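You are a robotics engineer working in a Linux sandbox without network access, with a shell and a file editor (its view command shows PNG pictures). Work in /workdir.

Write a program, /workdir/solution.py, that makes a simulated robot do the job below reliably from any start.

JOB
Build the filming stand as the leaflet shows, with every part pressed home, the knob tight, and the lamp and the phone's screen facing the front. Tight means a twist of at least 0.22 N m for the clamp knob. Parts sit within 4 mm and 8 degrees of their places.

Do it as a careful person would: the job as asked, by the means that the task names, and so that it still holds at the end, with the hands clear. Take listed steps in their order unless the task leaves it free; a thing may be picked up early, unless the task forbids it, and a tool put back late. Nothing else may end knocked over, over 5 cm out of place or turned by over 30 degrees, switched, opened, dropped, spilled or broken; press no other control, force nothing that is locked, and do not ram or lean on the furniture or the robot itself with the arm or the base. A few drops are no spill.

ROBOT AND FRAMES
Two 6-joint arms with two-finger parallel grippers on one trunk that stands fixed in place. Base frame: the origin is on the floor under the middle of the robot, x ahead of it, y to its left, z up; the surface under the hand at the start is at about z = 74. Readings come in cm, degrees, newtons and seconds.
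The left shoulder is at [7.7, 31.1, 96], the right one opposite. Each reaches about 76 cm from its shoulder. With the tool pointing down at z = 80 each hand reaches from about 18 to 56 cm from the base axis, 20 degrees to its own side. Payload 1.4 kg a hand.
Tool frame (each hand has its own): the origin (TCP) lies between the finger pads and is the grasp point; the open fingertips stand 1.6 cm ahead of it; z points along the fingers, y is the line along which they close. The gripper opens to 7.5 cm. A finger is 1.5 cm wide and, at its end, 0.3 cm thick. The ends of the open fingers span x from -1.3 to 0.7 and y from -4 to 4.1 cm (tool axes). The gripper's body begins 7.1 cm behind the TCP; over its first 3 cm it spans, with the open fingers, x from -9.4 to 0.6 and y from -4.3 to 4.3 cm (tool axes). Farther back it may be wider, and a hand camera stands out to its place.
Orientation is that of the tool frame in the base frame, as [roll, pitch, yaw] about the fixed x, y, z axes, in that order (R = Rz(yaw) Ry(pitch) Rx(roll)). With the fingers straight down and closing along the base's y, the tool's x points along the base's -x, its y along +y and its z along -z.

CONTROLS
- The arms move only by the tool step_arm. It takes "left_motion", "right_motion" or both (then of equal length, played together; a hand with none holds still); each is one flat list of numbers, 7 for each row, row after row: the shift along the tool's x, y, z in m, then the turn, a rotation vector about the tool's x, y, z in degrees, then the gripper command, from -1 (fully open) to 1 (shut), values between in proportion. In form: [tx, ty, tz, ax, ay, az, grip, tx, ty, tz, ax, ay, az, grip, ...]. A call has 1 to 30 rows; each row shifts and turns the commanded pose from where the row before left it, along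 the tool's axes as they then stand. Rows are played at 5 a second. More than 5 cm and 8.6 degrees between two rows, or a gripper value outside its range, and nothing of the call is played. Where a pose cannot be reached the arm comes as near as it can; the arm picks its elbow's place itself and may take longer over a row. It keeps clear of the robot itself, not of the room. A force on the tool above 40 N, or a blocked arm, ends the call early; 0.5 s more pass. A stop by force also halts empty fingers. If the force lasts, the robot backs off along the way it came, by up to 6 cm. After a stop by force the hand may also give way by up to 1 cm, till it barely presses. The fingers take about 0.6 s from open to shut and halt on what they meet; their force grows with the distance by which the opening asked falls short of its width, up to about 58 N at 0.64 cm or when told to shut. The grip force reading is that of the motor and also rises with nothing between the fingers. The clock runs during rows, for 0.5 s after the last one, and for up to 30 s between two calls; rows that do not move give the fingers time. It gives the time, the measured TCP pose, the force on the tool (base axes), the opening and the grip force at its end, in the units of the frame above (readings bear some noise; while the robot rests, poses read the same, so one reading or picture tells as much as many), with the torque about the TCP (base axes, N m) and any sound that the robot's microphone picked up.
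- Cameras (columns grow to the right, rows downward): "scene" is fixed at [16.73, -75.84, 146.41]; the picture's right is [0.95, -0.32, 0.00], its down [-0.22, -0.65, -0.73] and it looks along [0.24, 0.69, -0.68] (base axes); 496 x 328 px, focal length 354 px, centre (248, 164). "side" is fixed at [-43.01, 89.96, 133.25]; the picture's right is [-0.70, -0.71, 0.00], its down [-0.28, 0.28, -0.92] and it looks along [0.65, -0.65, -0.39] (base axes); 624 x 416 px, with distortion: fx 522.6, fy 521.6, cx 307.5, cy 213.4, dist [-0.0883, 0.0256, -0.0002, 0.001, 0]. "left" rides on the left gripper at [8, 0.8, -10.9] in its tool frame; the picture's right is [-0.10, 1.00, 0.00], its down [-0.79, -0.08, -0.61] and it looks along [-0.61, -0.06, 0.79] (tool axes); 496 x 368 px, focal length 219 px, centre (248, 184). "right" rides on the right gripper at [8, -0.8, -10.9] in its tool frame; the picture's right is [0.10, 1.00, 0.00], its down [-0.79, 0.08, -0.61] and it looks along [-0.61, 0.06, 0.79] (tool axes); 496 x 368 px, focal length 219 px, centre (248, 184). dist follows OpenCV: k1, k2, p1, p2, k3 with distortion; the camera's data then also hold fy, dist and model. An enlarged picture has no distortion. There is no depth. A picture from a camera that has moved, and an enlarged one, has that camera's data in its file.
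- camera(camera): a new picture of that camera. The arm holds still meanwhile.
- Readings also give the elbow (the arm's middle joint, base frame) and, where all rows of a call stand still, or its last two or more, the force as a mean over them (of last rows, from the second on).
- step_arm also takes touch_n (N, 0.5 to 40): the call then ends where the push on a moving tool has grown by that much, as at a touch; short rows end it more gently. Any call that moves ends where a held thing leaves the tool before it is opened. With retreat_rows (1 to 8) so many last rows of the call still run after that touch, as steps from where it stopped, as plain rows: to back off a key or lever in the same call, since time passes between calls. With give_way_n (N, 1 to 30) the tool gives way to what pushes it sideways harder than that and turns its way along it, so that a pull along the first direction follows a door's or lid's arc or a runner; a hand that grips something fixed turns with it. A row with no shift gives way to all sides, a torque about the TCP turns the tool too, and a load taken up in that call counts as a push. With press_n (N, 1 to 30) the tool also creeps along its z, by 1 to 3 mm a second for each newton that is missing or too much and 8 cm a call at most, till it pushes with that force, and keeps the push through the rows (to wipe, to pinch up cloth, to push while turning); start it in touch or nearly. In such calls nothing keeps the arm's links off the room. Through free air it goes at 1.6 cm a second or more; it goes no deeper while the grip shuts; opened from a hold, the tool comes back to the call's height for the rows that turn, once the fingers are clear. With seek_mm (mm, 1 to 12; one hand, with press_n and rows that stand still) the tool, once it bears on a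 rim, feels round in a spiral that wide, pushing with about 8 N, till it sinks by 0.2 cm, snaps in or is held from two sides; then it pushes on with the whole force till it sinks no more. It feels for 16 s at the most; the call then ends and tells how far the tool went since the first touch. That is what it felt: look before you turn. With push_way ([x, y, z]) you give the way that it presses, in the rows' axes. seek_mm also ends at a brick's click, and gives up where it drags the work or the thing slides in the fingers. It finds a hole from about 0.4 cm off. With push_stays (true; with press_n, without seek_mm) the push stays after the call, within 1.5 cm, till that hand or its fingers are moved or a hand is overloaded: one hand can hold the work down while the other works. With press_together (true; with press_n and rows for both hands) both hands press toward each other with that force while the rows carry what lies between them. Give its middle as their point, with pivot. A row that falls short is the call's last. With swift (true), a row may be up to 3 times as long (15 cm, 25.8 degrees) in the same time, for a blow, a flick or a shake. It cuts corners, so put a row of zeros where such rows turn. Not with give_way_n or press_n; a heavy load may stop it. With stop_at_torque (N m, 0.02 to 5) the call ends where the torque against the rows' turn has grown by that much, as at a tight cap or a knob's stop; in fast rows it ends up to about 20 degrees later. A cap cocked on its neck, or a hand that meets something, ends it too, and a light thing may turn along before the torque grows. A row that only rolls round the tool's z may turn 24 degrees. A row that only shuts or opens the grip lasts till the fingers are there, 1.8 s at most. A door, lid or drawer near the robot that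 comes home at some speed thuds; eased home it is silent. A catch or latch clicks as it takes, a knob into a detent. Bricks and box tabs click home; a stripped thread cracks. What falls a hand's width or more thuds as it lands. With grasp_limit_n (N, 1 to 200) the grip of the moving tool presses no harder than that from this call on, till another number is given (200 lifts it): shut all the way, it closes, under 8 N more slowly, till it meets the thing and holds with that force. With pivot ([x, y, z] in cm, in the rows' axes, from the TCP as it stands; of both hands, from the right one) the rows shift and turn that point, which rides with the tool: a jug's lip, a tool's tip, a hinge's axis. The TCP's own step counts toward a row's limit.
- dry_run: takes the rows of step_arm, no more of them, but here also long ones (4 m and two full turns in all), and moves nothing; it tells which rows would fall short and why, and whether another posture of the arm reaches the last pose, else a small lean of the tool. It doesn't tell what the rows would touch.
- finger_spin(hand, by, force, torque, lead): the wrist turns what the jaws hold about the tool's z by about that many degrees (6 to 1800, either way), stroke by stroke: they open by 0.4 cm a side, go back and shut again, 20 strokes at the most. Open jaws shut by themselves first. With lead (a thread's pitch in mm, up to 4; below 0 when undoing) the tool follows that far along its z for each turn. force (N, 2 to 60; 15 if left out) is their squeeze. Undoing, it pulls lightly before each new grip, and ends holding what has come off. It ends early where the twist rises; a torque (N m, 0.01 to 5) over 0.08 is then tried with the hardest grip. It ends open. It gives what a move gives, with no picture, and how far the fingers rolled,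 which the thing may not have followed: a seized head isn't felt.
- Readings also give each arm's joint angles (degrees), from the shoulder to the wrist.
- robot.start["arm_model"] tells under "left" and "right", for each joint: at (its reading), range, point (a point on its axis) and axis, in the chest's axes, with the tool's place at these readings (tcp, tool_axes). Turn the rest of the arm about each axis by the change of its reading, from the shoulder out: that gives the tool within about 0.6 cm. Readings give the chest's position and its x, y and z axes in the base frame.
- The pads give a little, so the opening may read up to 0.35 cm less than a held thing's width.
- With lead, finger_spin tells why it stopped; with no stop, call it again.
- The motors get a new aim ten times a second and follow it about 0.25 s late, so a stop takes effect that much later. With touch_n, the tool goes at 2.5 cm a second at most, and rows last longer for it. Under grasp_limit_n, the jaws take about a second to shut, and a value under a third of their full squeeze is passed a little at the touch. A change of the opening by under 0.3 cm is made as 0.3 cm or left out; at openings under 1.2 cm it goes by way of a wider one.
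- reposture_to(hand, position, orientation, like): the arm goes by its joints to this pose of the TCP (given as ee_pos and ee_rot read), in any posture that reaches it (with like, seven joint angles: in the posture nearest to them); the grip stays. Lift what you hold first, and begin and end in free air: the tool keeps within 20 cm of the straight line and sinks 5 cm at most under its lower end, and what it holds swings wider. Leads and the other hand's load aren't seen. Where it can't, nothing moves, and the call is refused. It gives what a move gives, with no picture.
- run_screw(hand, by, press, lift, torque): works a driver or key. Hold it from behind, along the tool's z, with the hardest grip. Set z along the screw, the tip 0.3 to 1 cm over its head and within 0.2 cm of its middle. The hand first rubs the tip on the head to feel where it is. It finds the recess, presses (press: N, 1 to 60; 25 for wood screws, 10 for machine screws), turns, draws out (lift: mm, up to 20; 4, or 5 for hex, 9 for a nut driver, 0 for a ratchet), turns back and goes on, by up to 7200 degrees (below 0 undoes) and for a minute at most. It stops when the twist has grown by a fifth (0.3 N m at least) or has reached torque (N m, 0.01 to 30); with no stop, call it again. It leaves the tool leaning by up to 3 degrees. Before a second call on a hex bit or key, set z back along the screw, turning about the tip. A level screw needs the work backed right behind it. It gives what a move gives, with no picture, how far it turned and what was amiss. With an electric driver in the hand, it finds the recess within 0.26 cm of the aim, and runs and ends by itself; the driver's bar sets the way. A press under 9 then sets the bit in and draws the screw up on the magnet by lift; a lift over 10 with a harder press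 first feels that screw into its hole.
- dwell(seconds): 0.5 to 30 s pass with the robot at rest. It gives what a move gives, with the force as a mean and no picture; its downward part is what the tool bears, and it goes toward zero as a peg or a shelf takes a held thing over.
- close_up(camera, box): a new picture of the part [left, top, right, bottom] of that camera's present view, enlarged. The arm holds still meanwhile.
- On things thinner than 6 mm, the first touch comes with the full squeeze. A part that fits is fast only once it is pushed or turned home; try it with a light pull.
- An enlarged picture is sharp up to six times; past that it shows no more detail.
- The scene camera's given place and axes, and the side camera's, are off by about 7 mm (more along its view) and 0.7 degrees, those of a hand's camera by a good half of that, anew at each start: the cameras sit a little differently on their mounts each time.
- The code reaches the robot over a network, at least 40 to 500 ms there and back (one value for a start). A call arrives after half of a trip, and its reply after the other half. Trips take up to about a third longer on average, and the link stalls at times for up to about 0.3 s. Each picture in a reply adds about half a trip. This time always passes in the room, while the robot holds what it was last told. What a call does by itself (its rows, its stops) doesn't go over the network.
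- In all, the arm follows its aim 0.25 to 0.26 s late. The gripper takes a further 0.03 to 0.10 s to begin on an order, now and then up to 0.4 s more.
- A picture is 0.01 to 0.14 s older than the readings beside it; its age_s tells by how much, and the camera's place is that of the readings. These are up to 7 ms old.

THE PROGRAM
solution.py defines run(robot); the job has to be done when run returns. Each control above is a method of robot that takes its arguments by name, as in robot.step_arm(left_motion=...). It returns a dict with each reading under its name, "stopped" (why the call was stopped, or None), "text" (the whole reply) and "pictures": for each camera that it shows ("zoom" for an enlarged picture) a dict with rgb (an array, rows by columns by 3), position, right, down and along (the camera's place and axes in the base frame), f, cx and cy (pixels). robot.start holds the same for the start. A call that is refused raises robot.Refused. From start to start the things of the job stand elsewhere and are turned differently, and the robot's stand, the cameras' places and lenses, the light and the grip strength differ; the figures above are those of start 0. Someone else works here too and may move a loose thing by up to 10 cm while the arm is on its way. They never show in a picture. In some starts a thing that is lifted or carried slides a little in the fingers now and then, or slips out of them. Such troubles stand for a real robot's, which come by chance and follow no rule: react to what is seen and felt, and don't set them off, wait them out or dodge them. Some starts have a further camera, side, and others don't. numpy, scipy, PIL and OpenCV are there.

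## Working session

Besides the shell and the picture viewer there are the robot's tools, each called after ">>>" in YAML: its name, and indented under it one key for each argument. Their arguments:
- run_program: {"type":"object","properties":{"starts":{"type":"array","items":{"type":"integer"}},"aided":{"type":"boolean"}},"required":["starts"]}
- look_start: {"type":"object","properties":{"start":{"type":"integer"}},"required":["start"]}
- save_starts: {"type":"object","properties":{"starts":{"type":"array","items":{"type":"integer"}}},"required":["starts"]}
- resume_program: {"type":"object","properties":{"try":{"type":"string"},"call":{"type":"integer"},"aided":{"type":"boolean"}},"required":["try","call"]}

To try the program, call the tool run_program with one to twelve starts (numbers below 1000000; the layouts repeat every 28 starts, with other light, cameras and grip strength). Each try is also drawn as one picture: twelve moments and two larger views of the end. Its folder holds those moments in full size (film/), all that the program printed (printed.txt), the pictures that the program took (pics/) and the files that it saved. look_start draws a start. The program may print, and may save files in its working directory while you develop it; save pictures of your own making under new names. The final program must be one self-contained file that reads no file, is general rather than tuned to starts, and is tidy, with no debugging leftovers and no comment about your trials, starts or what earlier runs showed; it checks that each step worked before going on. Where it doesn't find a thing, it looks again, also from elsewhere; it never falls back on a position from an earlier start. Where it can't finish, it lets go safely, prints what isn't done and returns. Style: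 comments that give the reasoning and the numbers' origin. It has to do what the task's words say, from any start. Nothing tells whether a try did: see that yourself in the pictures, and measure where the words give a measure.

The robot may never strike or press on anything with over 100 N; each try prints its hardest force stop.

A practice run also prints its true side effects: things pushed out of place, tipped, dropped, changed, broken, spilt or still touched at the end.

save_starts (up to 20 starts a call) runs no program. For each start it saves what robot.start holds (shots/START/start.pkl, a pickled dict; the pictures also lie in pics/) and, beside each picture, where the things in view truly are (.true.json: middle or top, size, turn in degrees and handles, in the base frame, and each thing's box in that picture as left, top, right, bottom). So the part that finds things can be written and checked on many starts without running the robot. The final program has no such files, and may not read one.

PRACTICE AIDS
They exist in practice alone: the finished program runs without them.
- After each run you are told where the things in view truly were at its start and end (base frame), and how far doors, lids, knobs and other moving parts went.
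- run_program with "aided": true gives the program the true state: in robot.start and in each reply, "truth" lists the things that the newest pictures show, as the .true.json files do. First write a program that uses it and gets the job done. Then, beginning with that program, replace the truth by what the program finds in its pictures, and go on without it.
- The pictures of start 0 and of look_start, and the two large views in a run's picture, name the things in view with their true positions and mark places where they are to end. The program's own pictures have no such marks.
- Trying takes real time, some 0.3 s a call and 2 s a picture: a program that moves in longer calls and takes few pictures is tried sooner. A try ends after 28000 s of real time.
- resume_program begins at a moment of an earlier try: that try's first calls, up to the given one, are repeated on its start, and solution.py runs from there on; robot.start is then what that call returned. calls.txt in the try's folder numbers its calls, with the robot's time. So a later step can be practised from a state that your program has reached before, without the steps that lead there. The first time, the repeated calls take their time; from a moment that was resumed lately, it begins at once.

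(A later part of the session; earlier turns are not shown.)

View /workdir/v/a.png

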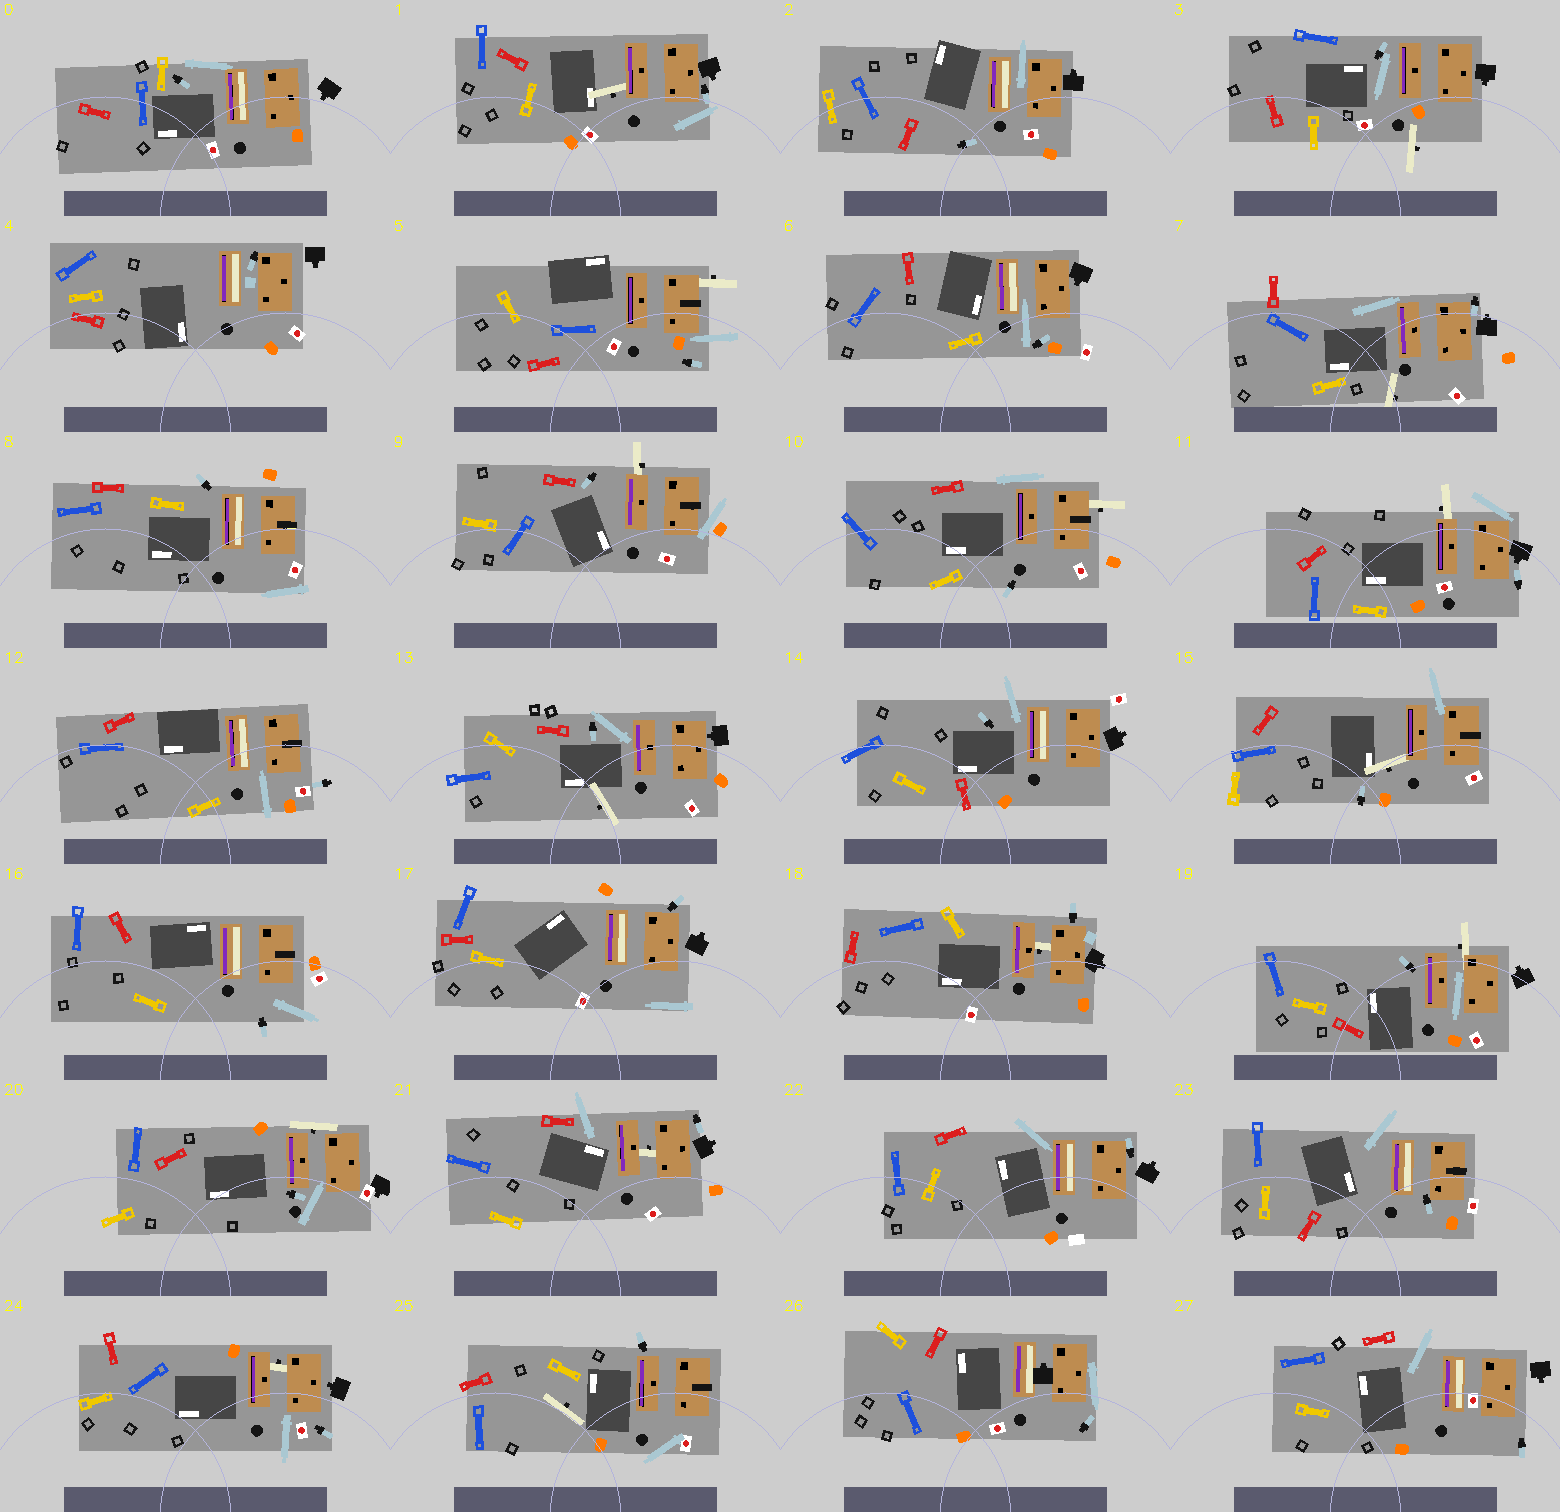

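```bash
cd /workdir; ls -la . src dev; wc -l src/*.py dev/*.py
```

```text
.:
total 52
drwxr-xr-x  9 agent agent 4096 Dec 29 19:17 .
drwxr-xr-x 22 root  root  4096 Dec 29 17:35 ..
drwxr-xr-x  3 agent agent 4096 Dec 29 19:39 dev
-rwxr-xr-x  1 agent agent  155 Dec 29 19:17 lg
drwxr-xr-x  2 agent agent 4096 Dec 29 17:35 pics
-rwxr-xr-x  1 agent agent  142 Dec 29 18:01 py
drwxr-xr-x 24 agent agent 4096 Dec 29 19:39 runs
drwxr-xr-x 30 agent agent 4096 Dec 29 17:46 shots
-rw-r--r--  1 agent agent 2239 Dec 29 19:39 solution.py
drwxr-xr-x  3 agent agent 4096 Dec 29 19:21 src
drwxr-xr-x  3 agent agent 4096 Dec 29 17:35 start0
drwxr-xr-x  2 agent agent 4096 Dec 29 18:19 v

dev:
total 444704
drwxr-xr-x 3 agent agent      4096 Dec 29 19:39 .
drwxr-xr-x 9 agent agent      4096 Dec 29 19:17 ..
drwxr-xr-x 2 agent agent      4096 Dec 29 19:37 __pycache__
-rw-r--r-- 1 agent agent       868 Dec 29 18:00 dbg.py
-rw-r--r-- 1 agent agent      2763 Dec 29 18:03 dimfit.py
-rw-r--r-- 1 agent agent      3784 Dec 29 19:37 exp.py
-rw-r--r-- 1 agent agent      2186 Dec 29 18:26 fd2.py
-rw-r--r-- 1 agent agent      1620 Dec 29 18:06 fitdims.py
-rw-r--r-- 1 agent agent      1423 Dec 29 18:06 gt.py
-rw-r--r-- 1 agent agent      3990 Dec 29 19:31 harness.py
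-rw-r--r-- 1 agent agent      4289 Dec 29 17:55 k0.py
-rw-r--r-- 1 agent agent 101413116 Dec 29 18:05 loc.pkl
-rw-r--r-- 1 agent agent 174181685 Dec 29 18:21 loc8.pkl
-rw-r--r-- 1 agent agent 174273119 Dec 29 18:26 loc8b.pkl
-rw-r--r-- 1 agent agent       595 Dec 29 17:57 mont.py
-rw-r--r-- 1 agent agent      2206 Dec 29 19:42 offline.py
-rw-r--r-- 1 agent agent      3155 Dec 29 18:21 parts0.py
-rw-r--r-- 1 agent agent    462376 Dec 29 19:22 sets.pkl
-rw-r--r-- 1 agent agent      1249 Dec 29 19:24 simjob.py
-rw-r--r-- 1 agent agent      1840 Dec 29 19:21 sites.py
-rw-r--r-- 1 agent agent      1237 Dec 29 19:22 sites2.py
-rw-r--r-- 1 agent agent       442 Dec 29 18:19 t1.py
-rw-r--r-- 1 agent agent      1499 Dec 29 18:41 t10.py
-rw-r--r-- 1 agent agent       999 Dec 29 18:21 t2.py
-rw-r--r-- 1 agent agent      1313 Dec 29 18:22 t3.py
-rw-r--r-- 1 agent agent      3969 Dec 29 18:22 t4.py
-rw-r--r-- 1 agent agent      1744 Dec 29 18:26 t5.py
-rw-r--r-- 1 agent agent      1233 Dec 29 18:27 t6.py
-rw-r--r-- 1 agent agent      1221 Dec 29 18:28 t7.py
-rw-r--r-- 1 agent agent      1098 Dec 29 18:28 t8.py
-rw-r--r-- 1 agent agent       669 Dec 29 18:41 t9.py
-rw-r--r-- 1 agent agent       512 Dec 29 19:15 tl.py
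-rw-r--r-- 1 agent agent   4910345 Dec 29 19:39 trunk.pkl
-rw-r--r-- 1 agent agent      1075 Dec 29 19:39 trunk.py

src:
total 92
drwxr-xr-x 3 agent agent  4096 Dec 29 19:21 .
drwxr-xr-x 9 agent agent  4096 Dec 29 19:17 ..
drwxr-xr-x 2 agent agent  4096 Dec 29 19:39 __pycache__
-rw-r--r-- 1 agent agent 11026 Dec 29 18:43 a_geom.py
-rw-r--r-- 1 agent agent 10801 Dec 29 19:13 b_vision.py
-rw-r--r-- 1 agent agent  4081 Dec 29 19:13 c_kinematics.py
-rw-r--r-- 1 agent agent 10305 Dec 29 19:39 d_parts.py
-rw-r--r-- 1 agent agent  3833 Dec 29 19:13 e_belief.py
-rw-r--r-- 1 agent agent  9091 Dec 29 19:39 f_arm.py
-rw-r--r-- 1 agent agent  9368 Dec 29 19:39 g_bench.py
-rw-r--r-- 1 agent agent 11140 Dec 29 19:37 h_plan.py
   254 src/a_geom.py
   193 src/b_vision.py
    88 src/c_kinematics.py
   159 src/d_parts.py
   106 src/e_belief.py
   178 src/f_arm.py
   179 src/g_bench.py
   198 src/h_plan.py
    18 dev/dbg.py
    46 dev/dimfit.py
    71 dev/exp.py
    33 dev/fd2.py
    31 dev/fitdims.py
    31 dev/gt.py
    73 dev/harness.py
    86 dev/k0.py
    12 dev/mont.py
    29 dev/offline.py
    30 dev/parts0.py
    18 dev/simjob.py
    23 dev/sites.py
    24 dev/sites2.py
     7 dev/t1.py
    19 dev/t10.py
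    22 dev/t2.py
    21 dev/t3.py
    54 dev/t4.py
    26 dev/t5.py
    16 dev/t6.py
    20 dev/t7.py
    16 dev/t8.py
    12 dev/t9.py
    14 dev/tl.py
    20 dev/trunk.py
  2127 total
```

```bash
cd /workdir; cat src/a_geom.py src/b_vision.py
```

```text
import functools
import itertools
import math

import cv2
import numpy as np
from scipy.spatial import ConvexHull, cKDTree

cv2.setNumThreads(1)

# --------------------------------------------------------------------------------------
# Rigid motions. Lengths are in cm, angles in degrees unless a name says otherwise.
# --------------------------------------------------------------------------------------
X, Y, Z = np.eye(3)


def unit(v):
    return v / np.maximum(np.linalg.norm(v, axis=-1, keepdims=True), 1e-12)


def norm(v):
    return float(np.linalg.norm(v))


def rot(vector):
    """Rotation matrix of a rotation vector in radians."""
    return cv2.Rodrigues(np.asarray(vector, float))[0]


def rotvec(R):
    """Rotation vector (radians) of a matrix; exact for small angles too."""
    skew = np.array([R[2, 1] - R[1, 2], R[0, 2] - R[2, 0], R[1, 0] - R[0, 1]]) / 2
    if norm(skew) < 1e-3 and np.trace(R) > 0:
        return skew
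    return cv2.Rodrigues(np.ascontiguousarray(R, float))[0].ravel()


def pose(R=np.eye(3), p=(0, 0, 0)):
    T = np.eye(4)
    T[:3, :3], T[:3, 3] = R, p
    return T


def shift(x=0.0, y=0.0, z=0.0):
    return pose(p=(x, y, z))


def turn(axis, degrees):
    return pose(rot(np.asarray(axis, float) * math.radians(degrees)))


def inv(T):
    return np.linalg.inv(T)


def apply(T, points):
    """Points moved by one pose, or by each of many."""
    return np.asarray(points) @ np.swapaxes(T[..., :3, :3], -1, -2) + (T[:3, 3] if T.ndim == 2 else T[..., None, :3, 3])


def nudge(T, twist):
    """T shifted by twist[:3] and turned about its own origin by twist[3:] (outer axes, radians)."""
    return pose(rot(twist[3:]) @ T[:3, :3], T[:3, 3] + twist[:3])


def between(A, B):
    """The twist for which nudge(A, twist) is B."""
    return np.r_[B[:3, 3] - A[:3, 3], rotvec(B[:3, :3] @ A[:3, :3].T)]


def apart(A, B):
    """Distance and angle between two poses."""
    twist = between(A, B)
    return norm(twist[:3]), math.degrees(norm(twist[3:]))


def slide(A, B, count):
    """Poses from A to B on a straight line, both ends included."""
    twist = between(A, B)
    return np.array([nudge(A, twist * k / count) for k in range(count + 1)])


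def about(point, motion):
    """A motion given round the origin, carried out round another point."""
    return shift(*point) @ motion @ shift(*-np.asarray(point, float))


def swing(a, b):
    """The shortest turn that takes direction a to direction b."""
    axis = cross(a, b)
    axis = axis if norm(axis) > 1e-6 else cross(a, X if abs(a[0]) < 0.9 else Y)
    return pose(rot(unit(axis) * math.atan2(norm(cross(a, b)), a @ b)))


def lever(arm):
    """Turns a twist about one point into the same twist about a point that much further on."""
    L = np.eye(6)
    L[:3, 3:] = cross(np.eye(3), np.asarray(arm, float)).T
    return L


def heading(v):
    return math.degrees(math.atan2(v[1], v[0]))


def cross(a, b):
    return a[..., [1, 2, 0]] * b[..., [2, 0, 1]] - a[..., [2, 0, 1]] * b[..., [1, 2, 0]]


def spread(*sigmas):
    """Covariance of a twist from three sigmas in cm and three in degrees."""
    return np.diag(np.r_[sigmas[:3], np.radians(sigmas[3:])] ** 2)


# --------------------------------------------------------------------------------------
# Shapes: unions of convex solids, with points along their edges to match in pictures.
# --------------------------------------------------------------------------------------
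class Solid:
    """The convex hull of some corners, with a colour and the radius of its rounded edges."""

    def __init__(self, corners, colour, radius=0.0):
        self.corners, self.colour, self.radius = np.asarray(corners, float), colour, radius
        hull = ConvexHull(self.corners)
        self.planes = hull.equations[np.unique(hull.equations.round(4) + 0.0, axis=0, return_index=True)[1]]
        self.edges, self.triangles = [], list(zip(self.corners[hull.simplices], hull.equations[:, :3]))
        for i, (facet, others) in enumerate(zip(hull.simplices, hull.neighbors)):
            for k, j in enumerate(others):
                n1, n2 = hull.equations[i, :3], hull.equations[j, :3]
                if i < j and n1 @ n2 < 0.9995:
                    self.edges.append((*self.corners[np.delete(facet, k)], n1, n2))


def box(wide, deep, z0, z1, colour, at=(0, 0), radius=0.0):
    return [Solid([(at[0] + i * wide / 2, at[1] + j * deep / 2, z)
                   for i in (-1, 1) for j in (-1, 1) for z in (z0, z1)], colour, radius)]


def walls(outer, inner, z0, z1, colour, at=(0, 0)):
    """Four mitred walls round a rectangular hole."""
    ring = [(-1, -1), (1, -1), (1, 1), (-1, 1), (-1, -1)]
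    return [Solid([(at[0] + i * w / 2, at[1] + j * d / 2, z) for i, j in pair for w, d in (outer, inner)
                   for z in (z0, z1)], colour) for pair in zip(ring, ring[1:])]


def lathe(profile, colour, at=(0, 0), sides=24):
    """A convex body of revolution from (radius, height) pairs."""
    angles = (np.arange(sides) + 0.5) * 2 * math.pi / sides
    return [Solid([(at[0] + r * math.cos(a), at[1] + r * math.sin(a), z) for r, z in profile for a in angles], colour)]


def moved(solids, T):
    return [Solid(apply(T, s.corners), s.colour, s.radius) for s in solids]


def surface(solids, spacing):
    """Points on the outside of some solids, their normals and their colours; corners and edges come first."""
    rows = []
    for index, solid in enumerate(solids):
        for corners, normal in solid.triangles:
            n = math.ceil(1.5 * np.linalg.norm(corners - corners[[1, 2, 0]], axis=1).max() / spacing)
            weights = np.array([(i, j, n - i - j) for i in range(n + 1) for j in range(n + 1 - i)]) / n
            points = weights @ corners
            faces = (np.abs(points @ solid.planes[:, :3].T + solid.planes[:, 3]) < 1e-3).sum(1)
            rows.append(np.c_[points, np.tile(np.r_[normal, index], (len(points), 1)), np.minimum(faces, 3)])
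    rows = np.vstack(rows)
    rows = rows[np.argsort(-rows[:, 7], kind="stable")]
    for solid in solids:
        rows = rows[((rows[:, :3] + 0.01 * rows[:, 3:6]) @ solid.planes[:, :3].T + solid.planes[:, 3]).max(1) > 1e-3]
    tree, covered, keep = cKDTree(rows[:, :3]), np.zeros(len(rows), bool), []
    for i in range(len(rows)):
        if not covered[i]:
            keep.append(i)
            covered[tree.query_ball_point(rows[i, :3], 0.75 * spacing)] = True
    return rows[keep, :3], rows[keep, 3:6], np.array([solids[int(i)].colour for i in rows[keep, 6]])


class Shape:
    def __init__(self, solids, step=0.12):
        """step: the spacing of the edge points, or None for a shape that only hides or blocks."""
        self.solids, self.step = solids, step
        self.planes = np.vstack([s.planes for s in solids])
        self.first = np.cumsum([0] + [len(s.planes) for s in solids[:-1]])
        self.corners = np.vstack([s.corners for s in solids])
        self.low, self.high = self.corners.min(0), self.corners.max(0)
        self.middle = (self.low + self.high) / 2
        self.reach = float(np.linalg.norm(self.corners - self.middle, axis=1).max())
        if step:
            self._sample_edges()

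    def depths(self, points):
        """Signed distance (a lower bound outside) of each point to each solid."""
        return np.maximum.reduceat(points @ self.planes[:, :3].T + self.planes[:, 3], self.first, axis=-1)

    def distance(self, points):
        return self.depths(points).min(-1)

    def _sample_edges(self):
        rows = []
        for index, solid in enumerate(self.solids):
            for a, b, n1, n2 in solid.edges:
                length = norm(b - a)
                margin = min(solid.radius + 0.3 * self.step, length / 2)
                count = max(1, round((length - 2 * margin) / self.step))
                for t in margin + (np.arange(count) + 0.5) / count * (length - 2 * margin):
                    rows.append(np.r_[a + (b - a) * t / length, (b - a) / length, n1, n2, solid.radius, index])
        rows = np.array(rows)
        # An edge of one solid is an edge of the whole only where the material round it
        # is neither all solid nor a flat face of one colour.
        point, along, n1 = rows[:, :3], rows[:, 3:6], rows[:, 6:9]
        angles = (np.arange(16) + 0.37) * math.pi / 8
        ring = point[:, None] + 0.012 * (np.cos(angles)[:, None] * n1[:, None]
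                                         + np.sin(angles)[:, None] * cross(along, n1)[:, None])
        inside = self.depths(ring) < 0
        filled = inside.any(2).sum(1)
        own = inside[np.arange(len(rows)), :, rows[:, 13].astype(int)].sum(1)
        colours = np.array([s.colour for s in self.solids])
        mixed = (inside.any(1) & (colours[None] != colours[rows[:, 13].astype(int), None])).any(1)
        rows = rows[(filled < 16) & ((filled != 8) | (own == filled) | mixed)]
        joined = (self.depths(rows[:, :3]) < 0.005).sum(1) > 1
        # Where solids meet, the edge is sharp and its own two faces say nothing of what is seen.
        rows[joined, 12] = 0
        self.point, self.along, self.n1, self.n2 = rows[:, :3], rows[:, 3:6], rows[:, 6:9], rows[:, 9:12]
        self.radius, self.joined = rows[:, 12], joined
        self.colour = colours[rows[:, 13].astype(int)]
        self.crease = (self.n1 * self.n2).sum(1) < 0.87

    def hides(self, points, eye, slack=0.03):
        """Which points have this shape between them and the eye (all in the shape's frame)."""
        ray = eye - points
        length = np.linalg.norm(ray, axis=1, keepdims=True)
        height = points @ self.planes[:, :3].T + self.planes[:, 3]
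        slope = (ray / length) @ self.planes[:, :3].T
        slope[np.abs(slope) < 1e-9] = 1e-9
        t = -height / slope
        enter = np.maximum.reduceat(np.where(slope < 0, t, -1e9), self.first, axis=1)
        leave = np.minimum.reduceat(np.where(slope > 0, t, 1e9), self.first, axis=1)
        return (np.minimum(leave, length) - np.maximum(enter, 0) > slack).any(1)

    def outline(self, eye, stride=1):
        """Edge points seen from the eye: places, directions, outward normals of the silhouette, indices."""
        i = np.arange(0, len(self.point), stride)
        sight = eye - self.point[i]
        front1, front2 = (sight * self.n1[i]).sum(1) > 0, (sight * self.n2[i]).sum(1) > 0
        rim = front1 != front2
        keep = rim | (front1 & self.crease[i] & (self.radius[i] < 0.15))
        i, sight, rim = i[keep], sight[keep], rim[keep]
        keep = ~self.hides(self.point[i], eye)
        i, sight, rim = i[keep], sight[keep], rim[keep]
        mean = self.n1[i] + self.n2[i]
        out = unit(cross(self.along[i], sight))
        out *= np.where((out * mean).sum(1) < 0, -1, 1)[:, None]
        # A rounded edge shows as the silhouette of a cylinder that lies inside the sharp corner.
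        points = self.point[i] + self.radius[i, None] * (np.where(rim[:, None], out, unit(mean)) - mean)
        return points, self.along[i], out * (rim & ~self.joined[i])[:, None], i
from a_geom import *

# --------------------------------------------------------------------------------------
# Pictures, and fitting a shape's edges to them.
# --------------------------------------------------------------------------------------
class View:
    """A picture with its pinhole data and the camera's pose."""

    def __init__(self, picture, camera, covers=(), balls=()):
        self.rgb = picture["rgb"]
        self.f, self.centre = picture["f"], np.array([picture["cx"], picture["cy"]]) - 0.5
        self.size = np.array(self.rgb.shape[1::-1])
        self.camera = camera
        self.covers = list(covers)  # (shape, pose in the camera's frame) of the hand and its load
        self.balls = balls          # (centre, radius) of the arms' links
        self._smooth = {}

    def project(self, points):
        local = apply(inv(self.camera), points)
        return local[..., :2] / np.maximum(local[..., 2:], 0.5) * self.f + self.centre

    def holds(self, pixels, margin=3):
        return ((pixels > margin) & (pixels < self.size - 1 - margin)).all(-1)

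    def smooth(self, sigma):
        if sigma not in self._smooth:
            self._smooth[sigma] = cv2.GaussianBlur(self.rgb.astype(np.float32), (0, 0), sigma)
        return self._smooth[sigma]

    def sample(self, pixels, sigma):
        grid = np.asarray(pixels, np.float32)
        return cv2.remap(self.smooth(sigma), grid[..., 0], grid[..., 1], cv2.INTER_LINEAR,
                         borderMode=cv2.BORDER_REPLICATE)

    def unhidden(self, points, others):
        """Which points lie in the picture and behind neither the hand nor the other things."""
        eye = self.camera[:3, 3]
        seen = self.holds(self.project(points)) & ((points - eye) @ self.camera[:3, 2] > 2)
        for centre, radius in self.balls:
            seen &= ((np.linalg.norm(cross(unit(points - eye), centre - eye), axis=1) > radius)
                     | ((points - eye) @ (centre - eye) < (centre - eye) @ (centre - eye)))
        for shape, T in [(s, self.camera @ T) for s, T in self.covers] + list(others):
            rays = points[seen] - eye
            middle = apply(T, shape.middle) - eye
            near = np.flatnonzero(seen)[np.linalg.norm(cross(unit(rays), middle), axis=1) < shape.reach]
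            if len(near):
                back = inv(T)
                seen[near] = ~shape.hides(apply(back, points[near]), apply(back, eye), 0.1)
        return seen


class Edges:
    """For the edge points of posed shapes in one view: the picture's edges that lie across them."""

    PEAKS = 5

    def __init__(self, view, items, others, search, gap):
        """search: how far to look to either side (pixels); gap: spacing of the points (pixels)."""
        self.view = view
        eye = view.camera[:3, 3]
        parts = []
        for k, (shape, T) in enumerate(items):
            scale = view.f / max(norm(apply(T, shape.middle) - eye), 5)
            points, along, out, index = shape.outline(apply(inv(T), eye), max(1, round(gap / scale / shape.step)))
            points = apply(T, points)
            seen = view.unhidden(points, list(others) + items[:k] + items[k + 1:])
            dark = np.isin(shape.colour[index], ("black", "dark"))
            parts.append(np.c_[points, along @ T[:3, :3].T, out @ T[:3, :3].T, dark, np.full(len(index), k), index][seen])
        rows = np.vstack(parts)
        pixels = view.project(rows[:, :3])
        tangent = view.project(rows[:, :3] + 0.01 * rows[:, 3:6]) - pixels
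        # Edges that run almost along the line of sight are too short to measure.
        keep = np.linalg.norm(tangent, axis=1) * np.linalg.norm(rows[:, :3] - eye, axis=1) > 0.003 * view.f
        rows, self.pixels, tangent = rows[keep], pixels[keep], unit(tangent[keep])
        self.points, self.item, self.index = rows[:, :3], rows[:, 10].astype(int), rows[:, 11].astype(int)
        self.normal = tangent[:, ::-1] * (1, -1)
        self.count = len(rows)
        if self.count:
            outward = ((view.project(self.points + 0.01 * rows[:, 6:9]) - self.pixels) * self.normal).sum(1)
            self.rim = np.abs(rows[:, 6:9]).sum(1) > 0
            self._find(tangent, np.sign(outward) * rows[:, 9], search, gap)

    def _find(self, tangent, brighter, search, gap):
        pitch = 1 if search <= 30 else 2
        steps = np.arange(-int(search / pitch) - 2, int(search / pitch) + 3) * pitch
        line = self.pixels[:, None] + steps[:, None] * self.normal[:, None]
        sigma = 0.8 * pitch
        # Three parallel lines average the grain away along the edge.
        colours = sum(self.view.sample(line + k * min(gap / 3, 2.5) * tangent[:, None], sigma) for k in (-1, 0, 1)) / 3
        slope = colours[:, 2:] - colours[:, :-2]
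        size = np.sqrt((slope ** 2).mean(2))
        left, mid, right = size[:, :-2], size[:, 1:-1], size[:, 2:]
        # An edge counts in full when it stands well above the grain and above 6 % of the brightness.
        floor = 2.5 * np.percentile(size, 35) + 0.06 * colours[:, 2:-2].mean(2)
        strength = mid ** 2 / (mid ** 2 + floor ** 2) * ((mid > left) & (mid >= right))
        # Sharpening puts a faint fringe beside every strong edge.
        strength *= np.minimum(1, (mid / (0.5 * cv2.dilate(size, np.ones((1, 7), np.uint8))[:, 1:-1] + 1e-6)) ** 2)
        strength *= self.view.holds(line[:, 2:-2], 1)
        # A black part's silhouette is seldom brighter than what lies behind it.
        strength *= np.where(slope[:, 1:-1].sum(2) * brighter[:, None] < 0, 0.4, 1)
        place = steps[2:-2] + pitch * 0.5 * (left - right) / np.minimum(left - 2 * mid + right, -1e-6)
        best = np.argsort(-strength, axis=1)[:, :max(self.PEAKS, int(search / 4))]
        self.strength = np.take_along_axis(strength, best, 1)
        self.offset = np.where(self.strength > 0, np.take_along_axis(place, best, 1), 1e3)

    def jacobian(self, pivot):
        """Pixels that each point moves across its edge for a twist about the pivot."""
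        view = self.view
        local = apply(inv(view.camera), self.points)
        across = np.c_[self.normal, -(self.normal * local[:, :2]).sum(1) / local[:, 2]] * (view.f / local[:, 2:])
        across = across @ view.camera[:3, :3].T
        return np.c_[across, cross(self.points - pivot, across)]


def match(offset, strength, moved, sigma):
    """Weight and residual of the picture edge that best explains each point."""
    residual = offset - moved[:, None]
    weight = strength * np.exp(-0.5 * (residual / sigma[:, None]) ** 2)
    best = weight.argmax(1)[:, None]
    return np.take_along_axis(weight, best, 1)[:, 0], np.take_along_axis(residual, best, 1)[:, 0]


class Fit:
    """A fitted pose, with its covariance, the pictures' share of the information, and its support."""

    def __init__(self, T, cov, information, support, count):
        self.T, self.cov, self.information, self.support, self.count = T, cov, information, support, count


RANDOM = np.random.default_rng(1)


def explore(J, offset, strength, mean, cov, blur):
    """The twist under the prior that puts most points on edges, by sampling ever closer round the best."""
    pick = RANDOM.permutation(len(J))[:260]
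    J, offset, strength, blur = J[pick], offset[pick], strength[pick], blur[pick]
    root, precision = np.linalg.cholesky(cov), np.linalg.inv(cov)
    swing = np.linalg.norm(J @ root, axis=1)
    rows = np.arange(len(J))
    leaders = np.array([np.zeros(6), mean])
    for scale, count, keep in ((1.0, 700, 10), (0.4, 500, 6), (0.15, 300, 1)):
        sigma = np.maximum(0.3 * scale * swing, blur)
        cell = sigma / 1.5
        grid = np.arange(-40, 41)[None, :, None] * cell[:, None, None]
        table = (strength[:, None] * np.exp(-0.5 * ((grid - offset[:, None]) / sigma[:, None, None]) ** 2)).max(2)
        trials = leaders[np.arange(count) % len(leaders)]
        trials[len(leaders):] += scale * RANDOM.standard_normal((count - len(leaders), 6)) @ root.T
        cells = np.clip(np.rint(trials @ J.T / cell), -40, 40).astype(int) + 40
        score = table[rows, cells].mean(1) - 0.004 * (((trials - mean) @ precision) * (trials - mean)).sum(1)
        leaders = trials[np.argsort(-score)[:keep]]
    return leaders[0]


def fit(views, items, T0, cov, others=(), start=None, rounds=3, wide=True):
    """Fit the pose of a rigid group of (shape, pose in the group) to views; prior T0 with covariance cov.

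    wide: search the whole prior first; otherwise only descend from the start.
    """
    T = T0 if start is None else start
    precision = np.linalg.inv(cov)
    root = np.linalg.cholesky(cov)
    extent = max(norm(apply(P, s.middle)) + s.reach for s, P in items)
    doubt = math.sqrt(np.trace(cov[:3, :3])) + 0.6 * extent * math.sqrt(np.trace(cov[3:, 3:]))
    result = Fit(T, cov, np.zeros((6, 6)), 0.0, 0)
    for stage in range(rounds):
        searching = wide and stage == 0
        found = []
        for view in views:
            scale = view.f / max(min(norm(apply(T @ P, s.middle) - view.camera[:3, 3]) for s, P in items), 8)
            search = np.clip(2 * doubt * scale, 8, 90) if searching else np.clip(0.25 * scale, 6, 14)
            edges = Edges(view, [(s, T @ P) for s, P in items], others, search, 4 if scale < 15 else 6)
            if edges.count:
                # The shapes are true to about 0.2 mm, and an edge is found to about 0.7 pixels.
                found.append((edges, np.full(edges.count, math.hypot(0.7, 0.02 * scale))))
        if sum(e.count for e, _ in found) < 8:
            return Fit(T, cov, np.zeros((6, 6)), 0.0, 0)
        J = np.vstack([e.jacobian(T[:3, 3]) for e, _ in found])
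        peaks = max(e.offset.shape[1] for e, _ in found)
        offset, strength = (np.vstack([np.pad(getattr(e, name), ((0, 0), (0, peaks - e.offset.shape[1]))) for e, _ in found])
                            for name in ("offset", "strength"))
        blur = np.concatenate([b for _, b in found])
        mean = between(T, T0)
        twist = explore(J, offset, strength, mean, cov, 1.5 * blur) if searching else np.zeros(6)
        # Neighbouring points share their errors, so many points count as some 40 independent ones.
        share = min(1.0, 40 * len(found) ** 0.5 / len(J))
        for widen in (3, 3, 2, 2, 1.5, 1.5, 1.5) if stage < rounds - 1 else (2, 1.5, 1.5, 1.5, 1.5):
            weight, residual = match(offset, strength, J @ twist, widen * blur)
            weighted = J.T * (share * weight / (0.6 * blur) ** 2)
            information = weighted @ J
            twist = twist + np.linalg.solve(information + precision, weighted @ residual + precision @ (mean - twist))
        T = nudge(T, twist)
        result = Fit(T, np.linalg.inv(information + precision), information, float(weight.mean()), len(J))
    return result
```

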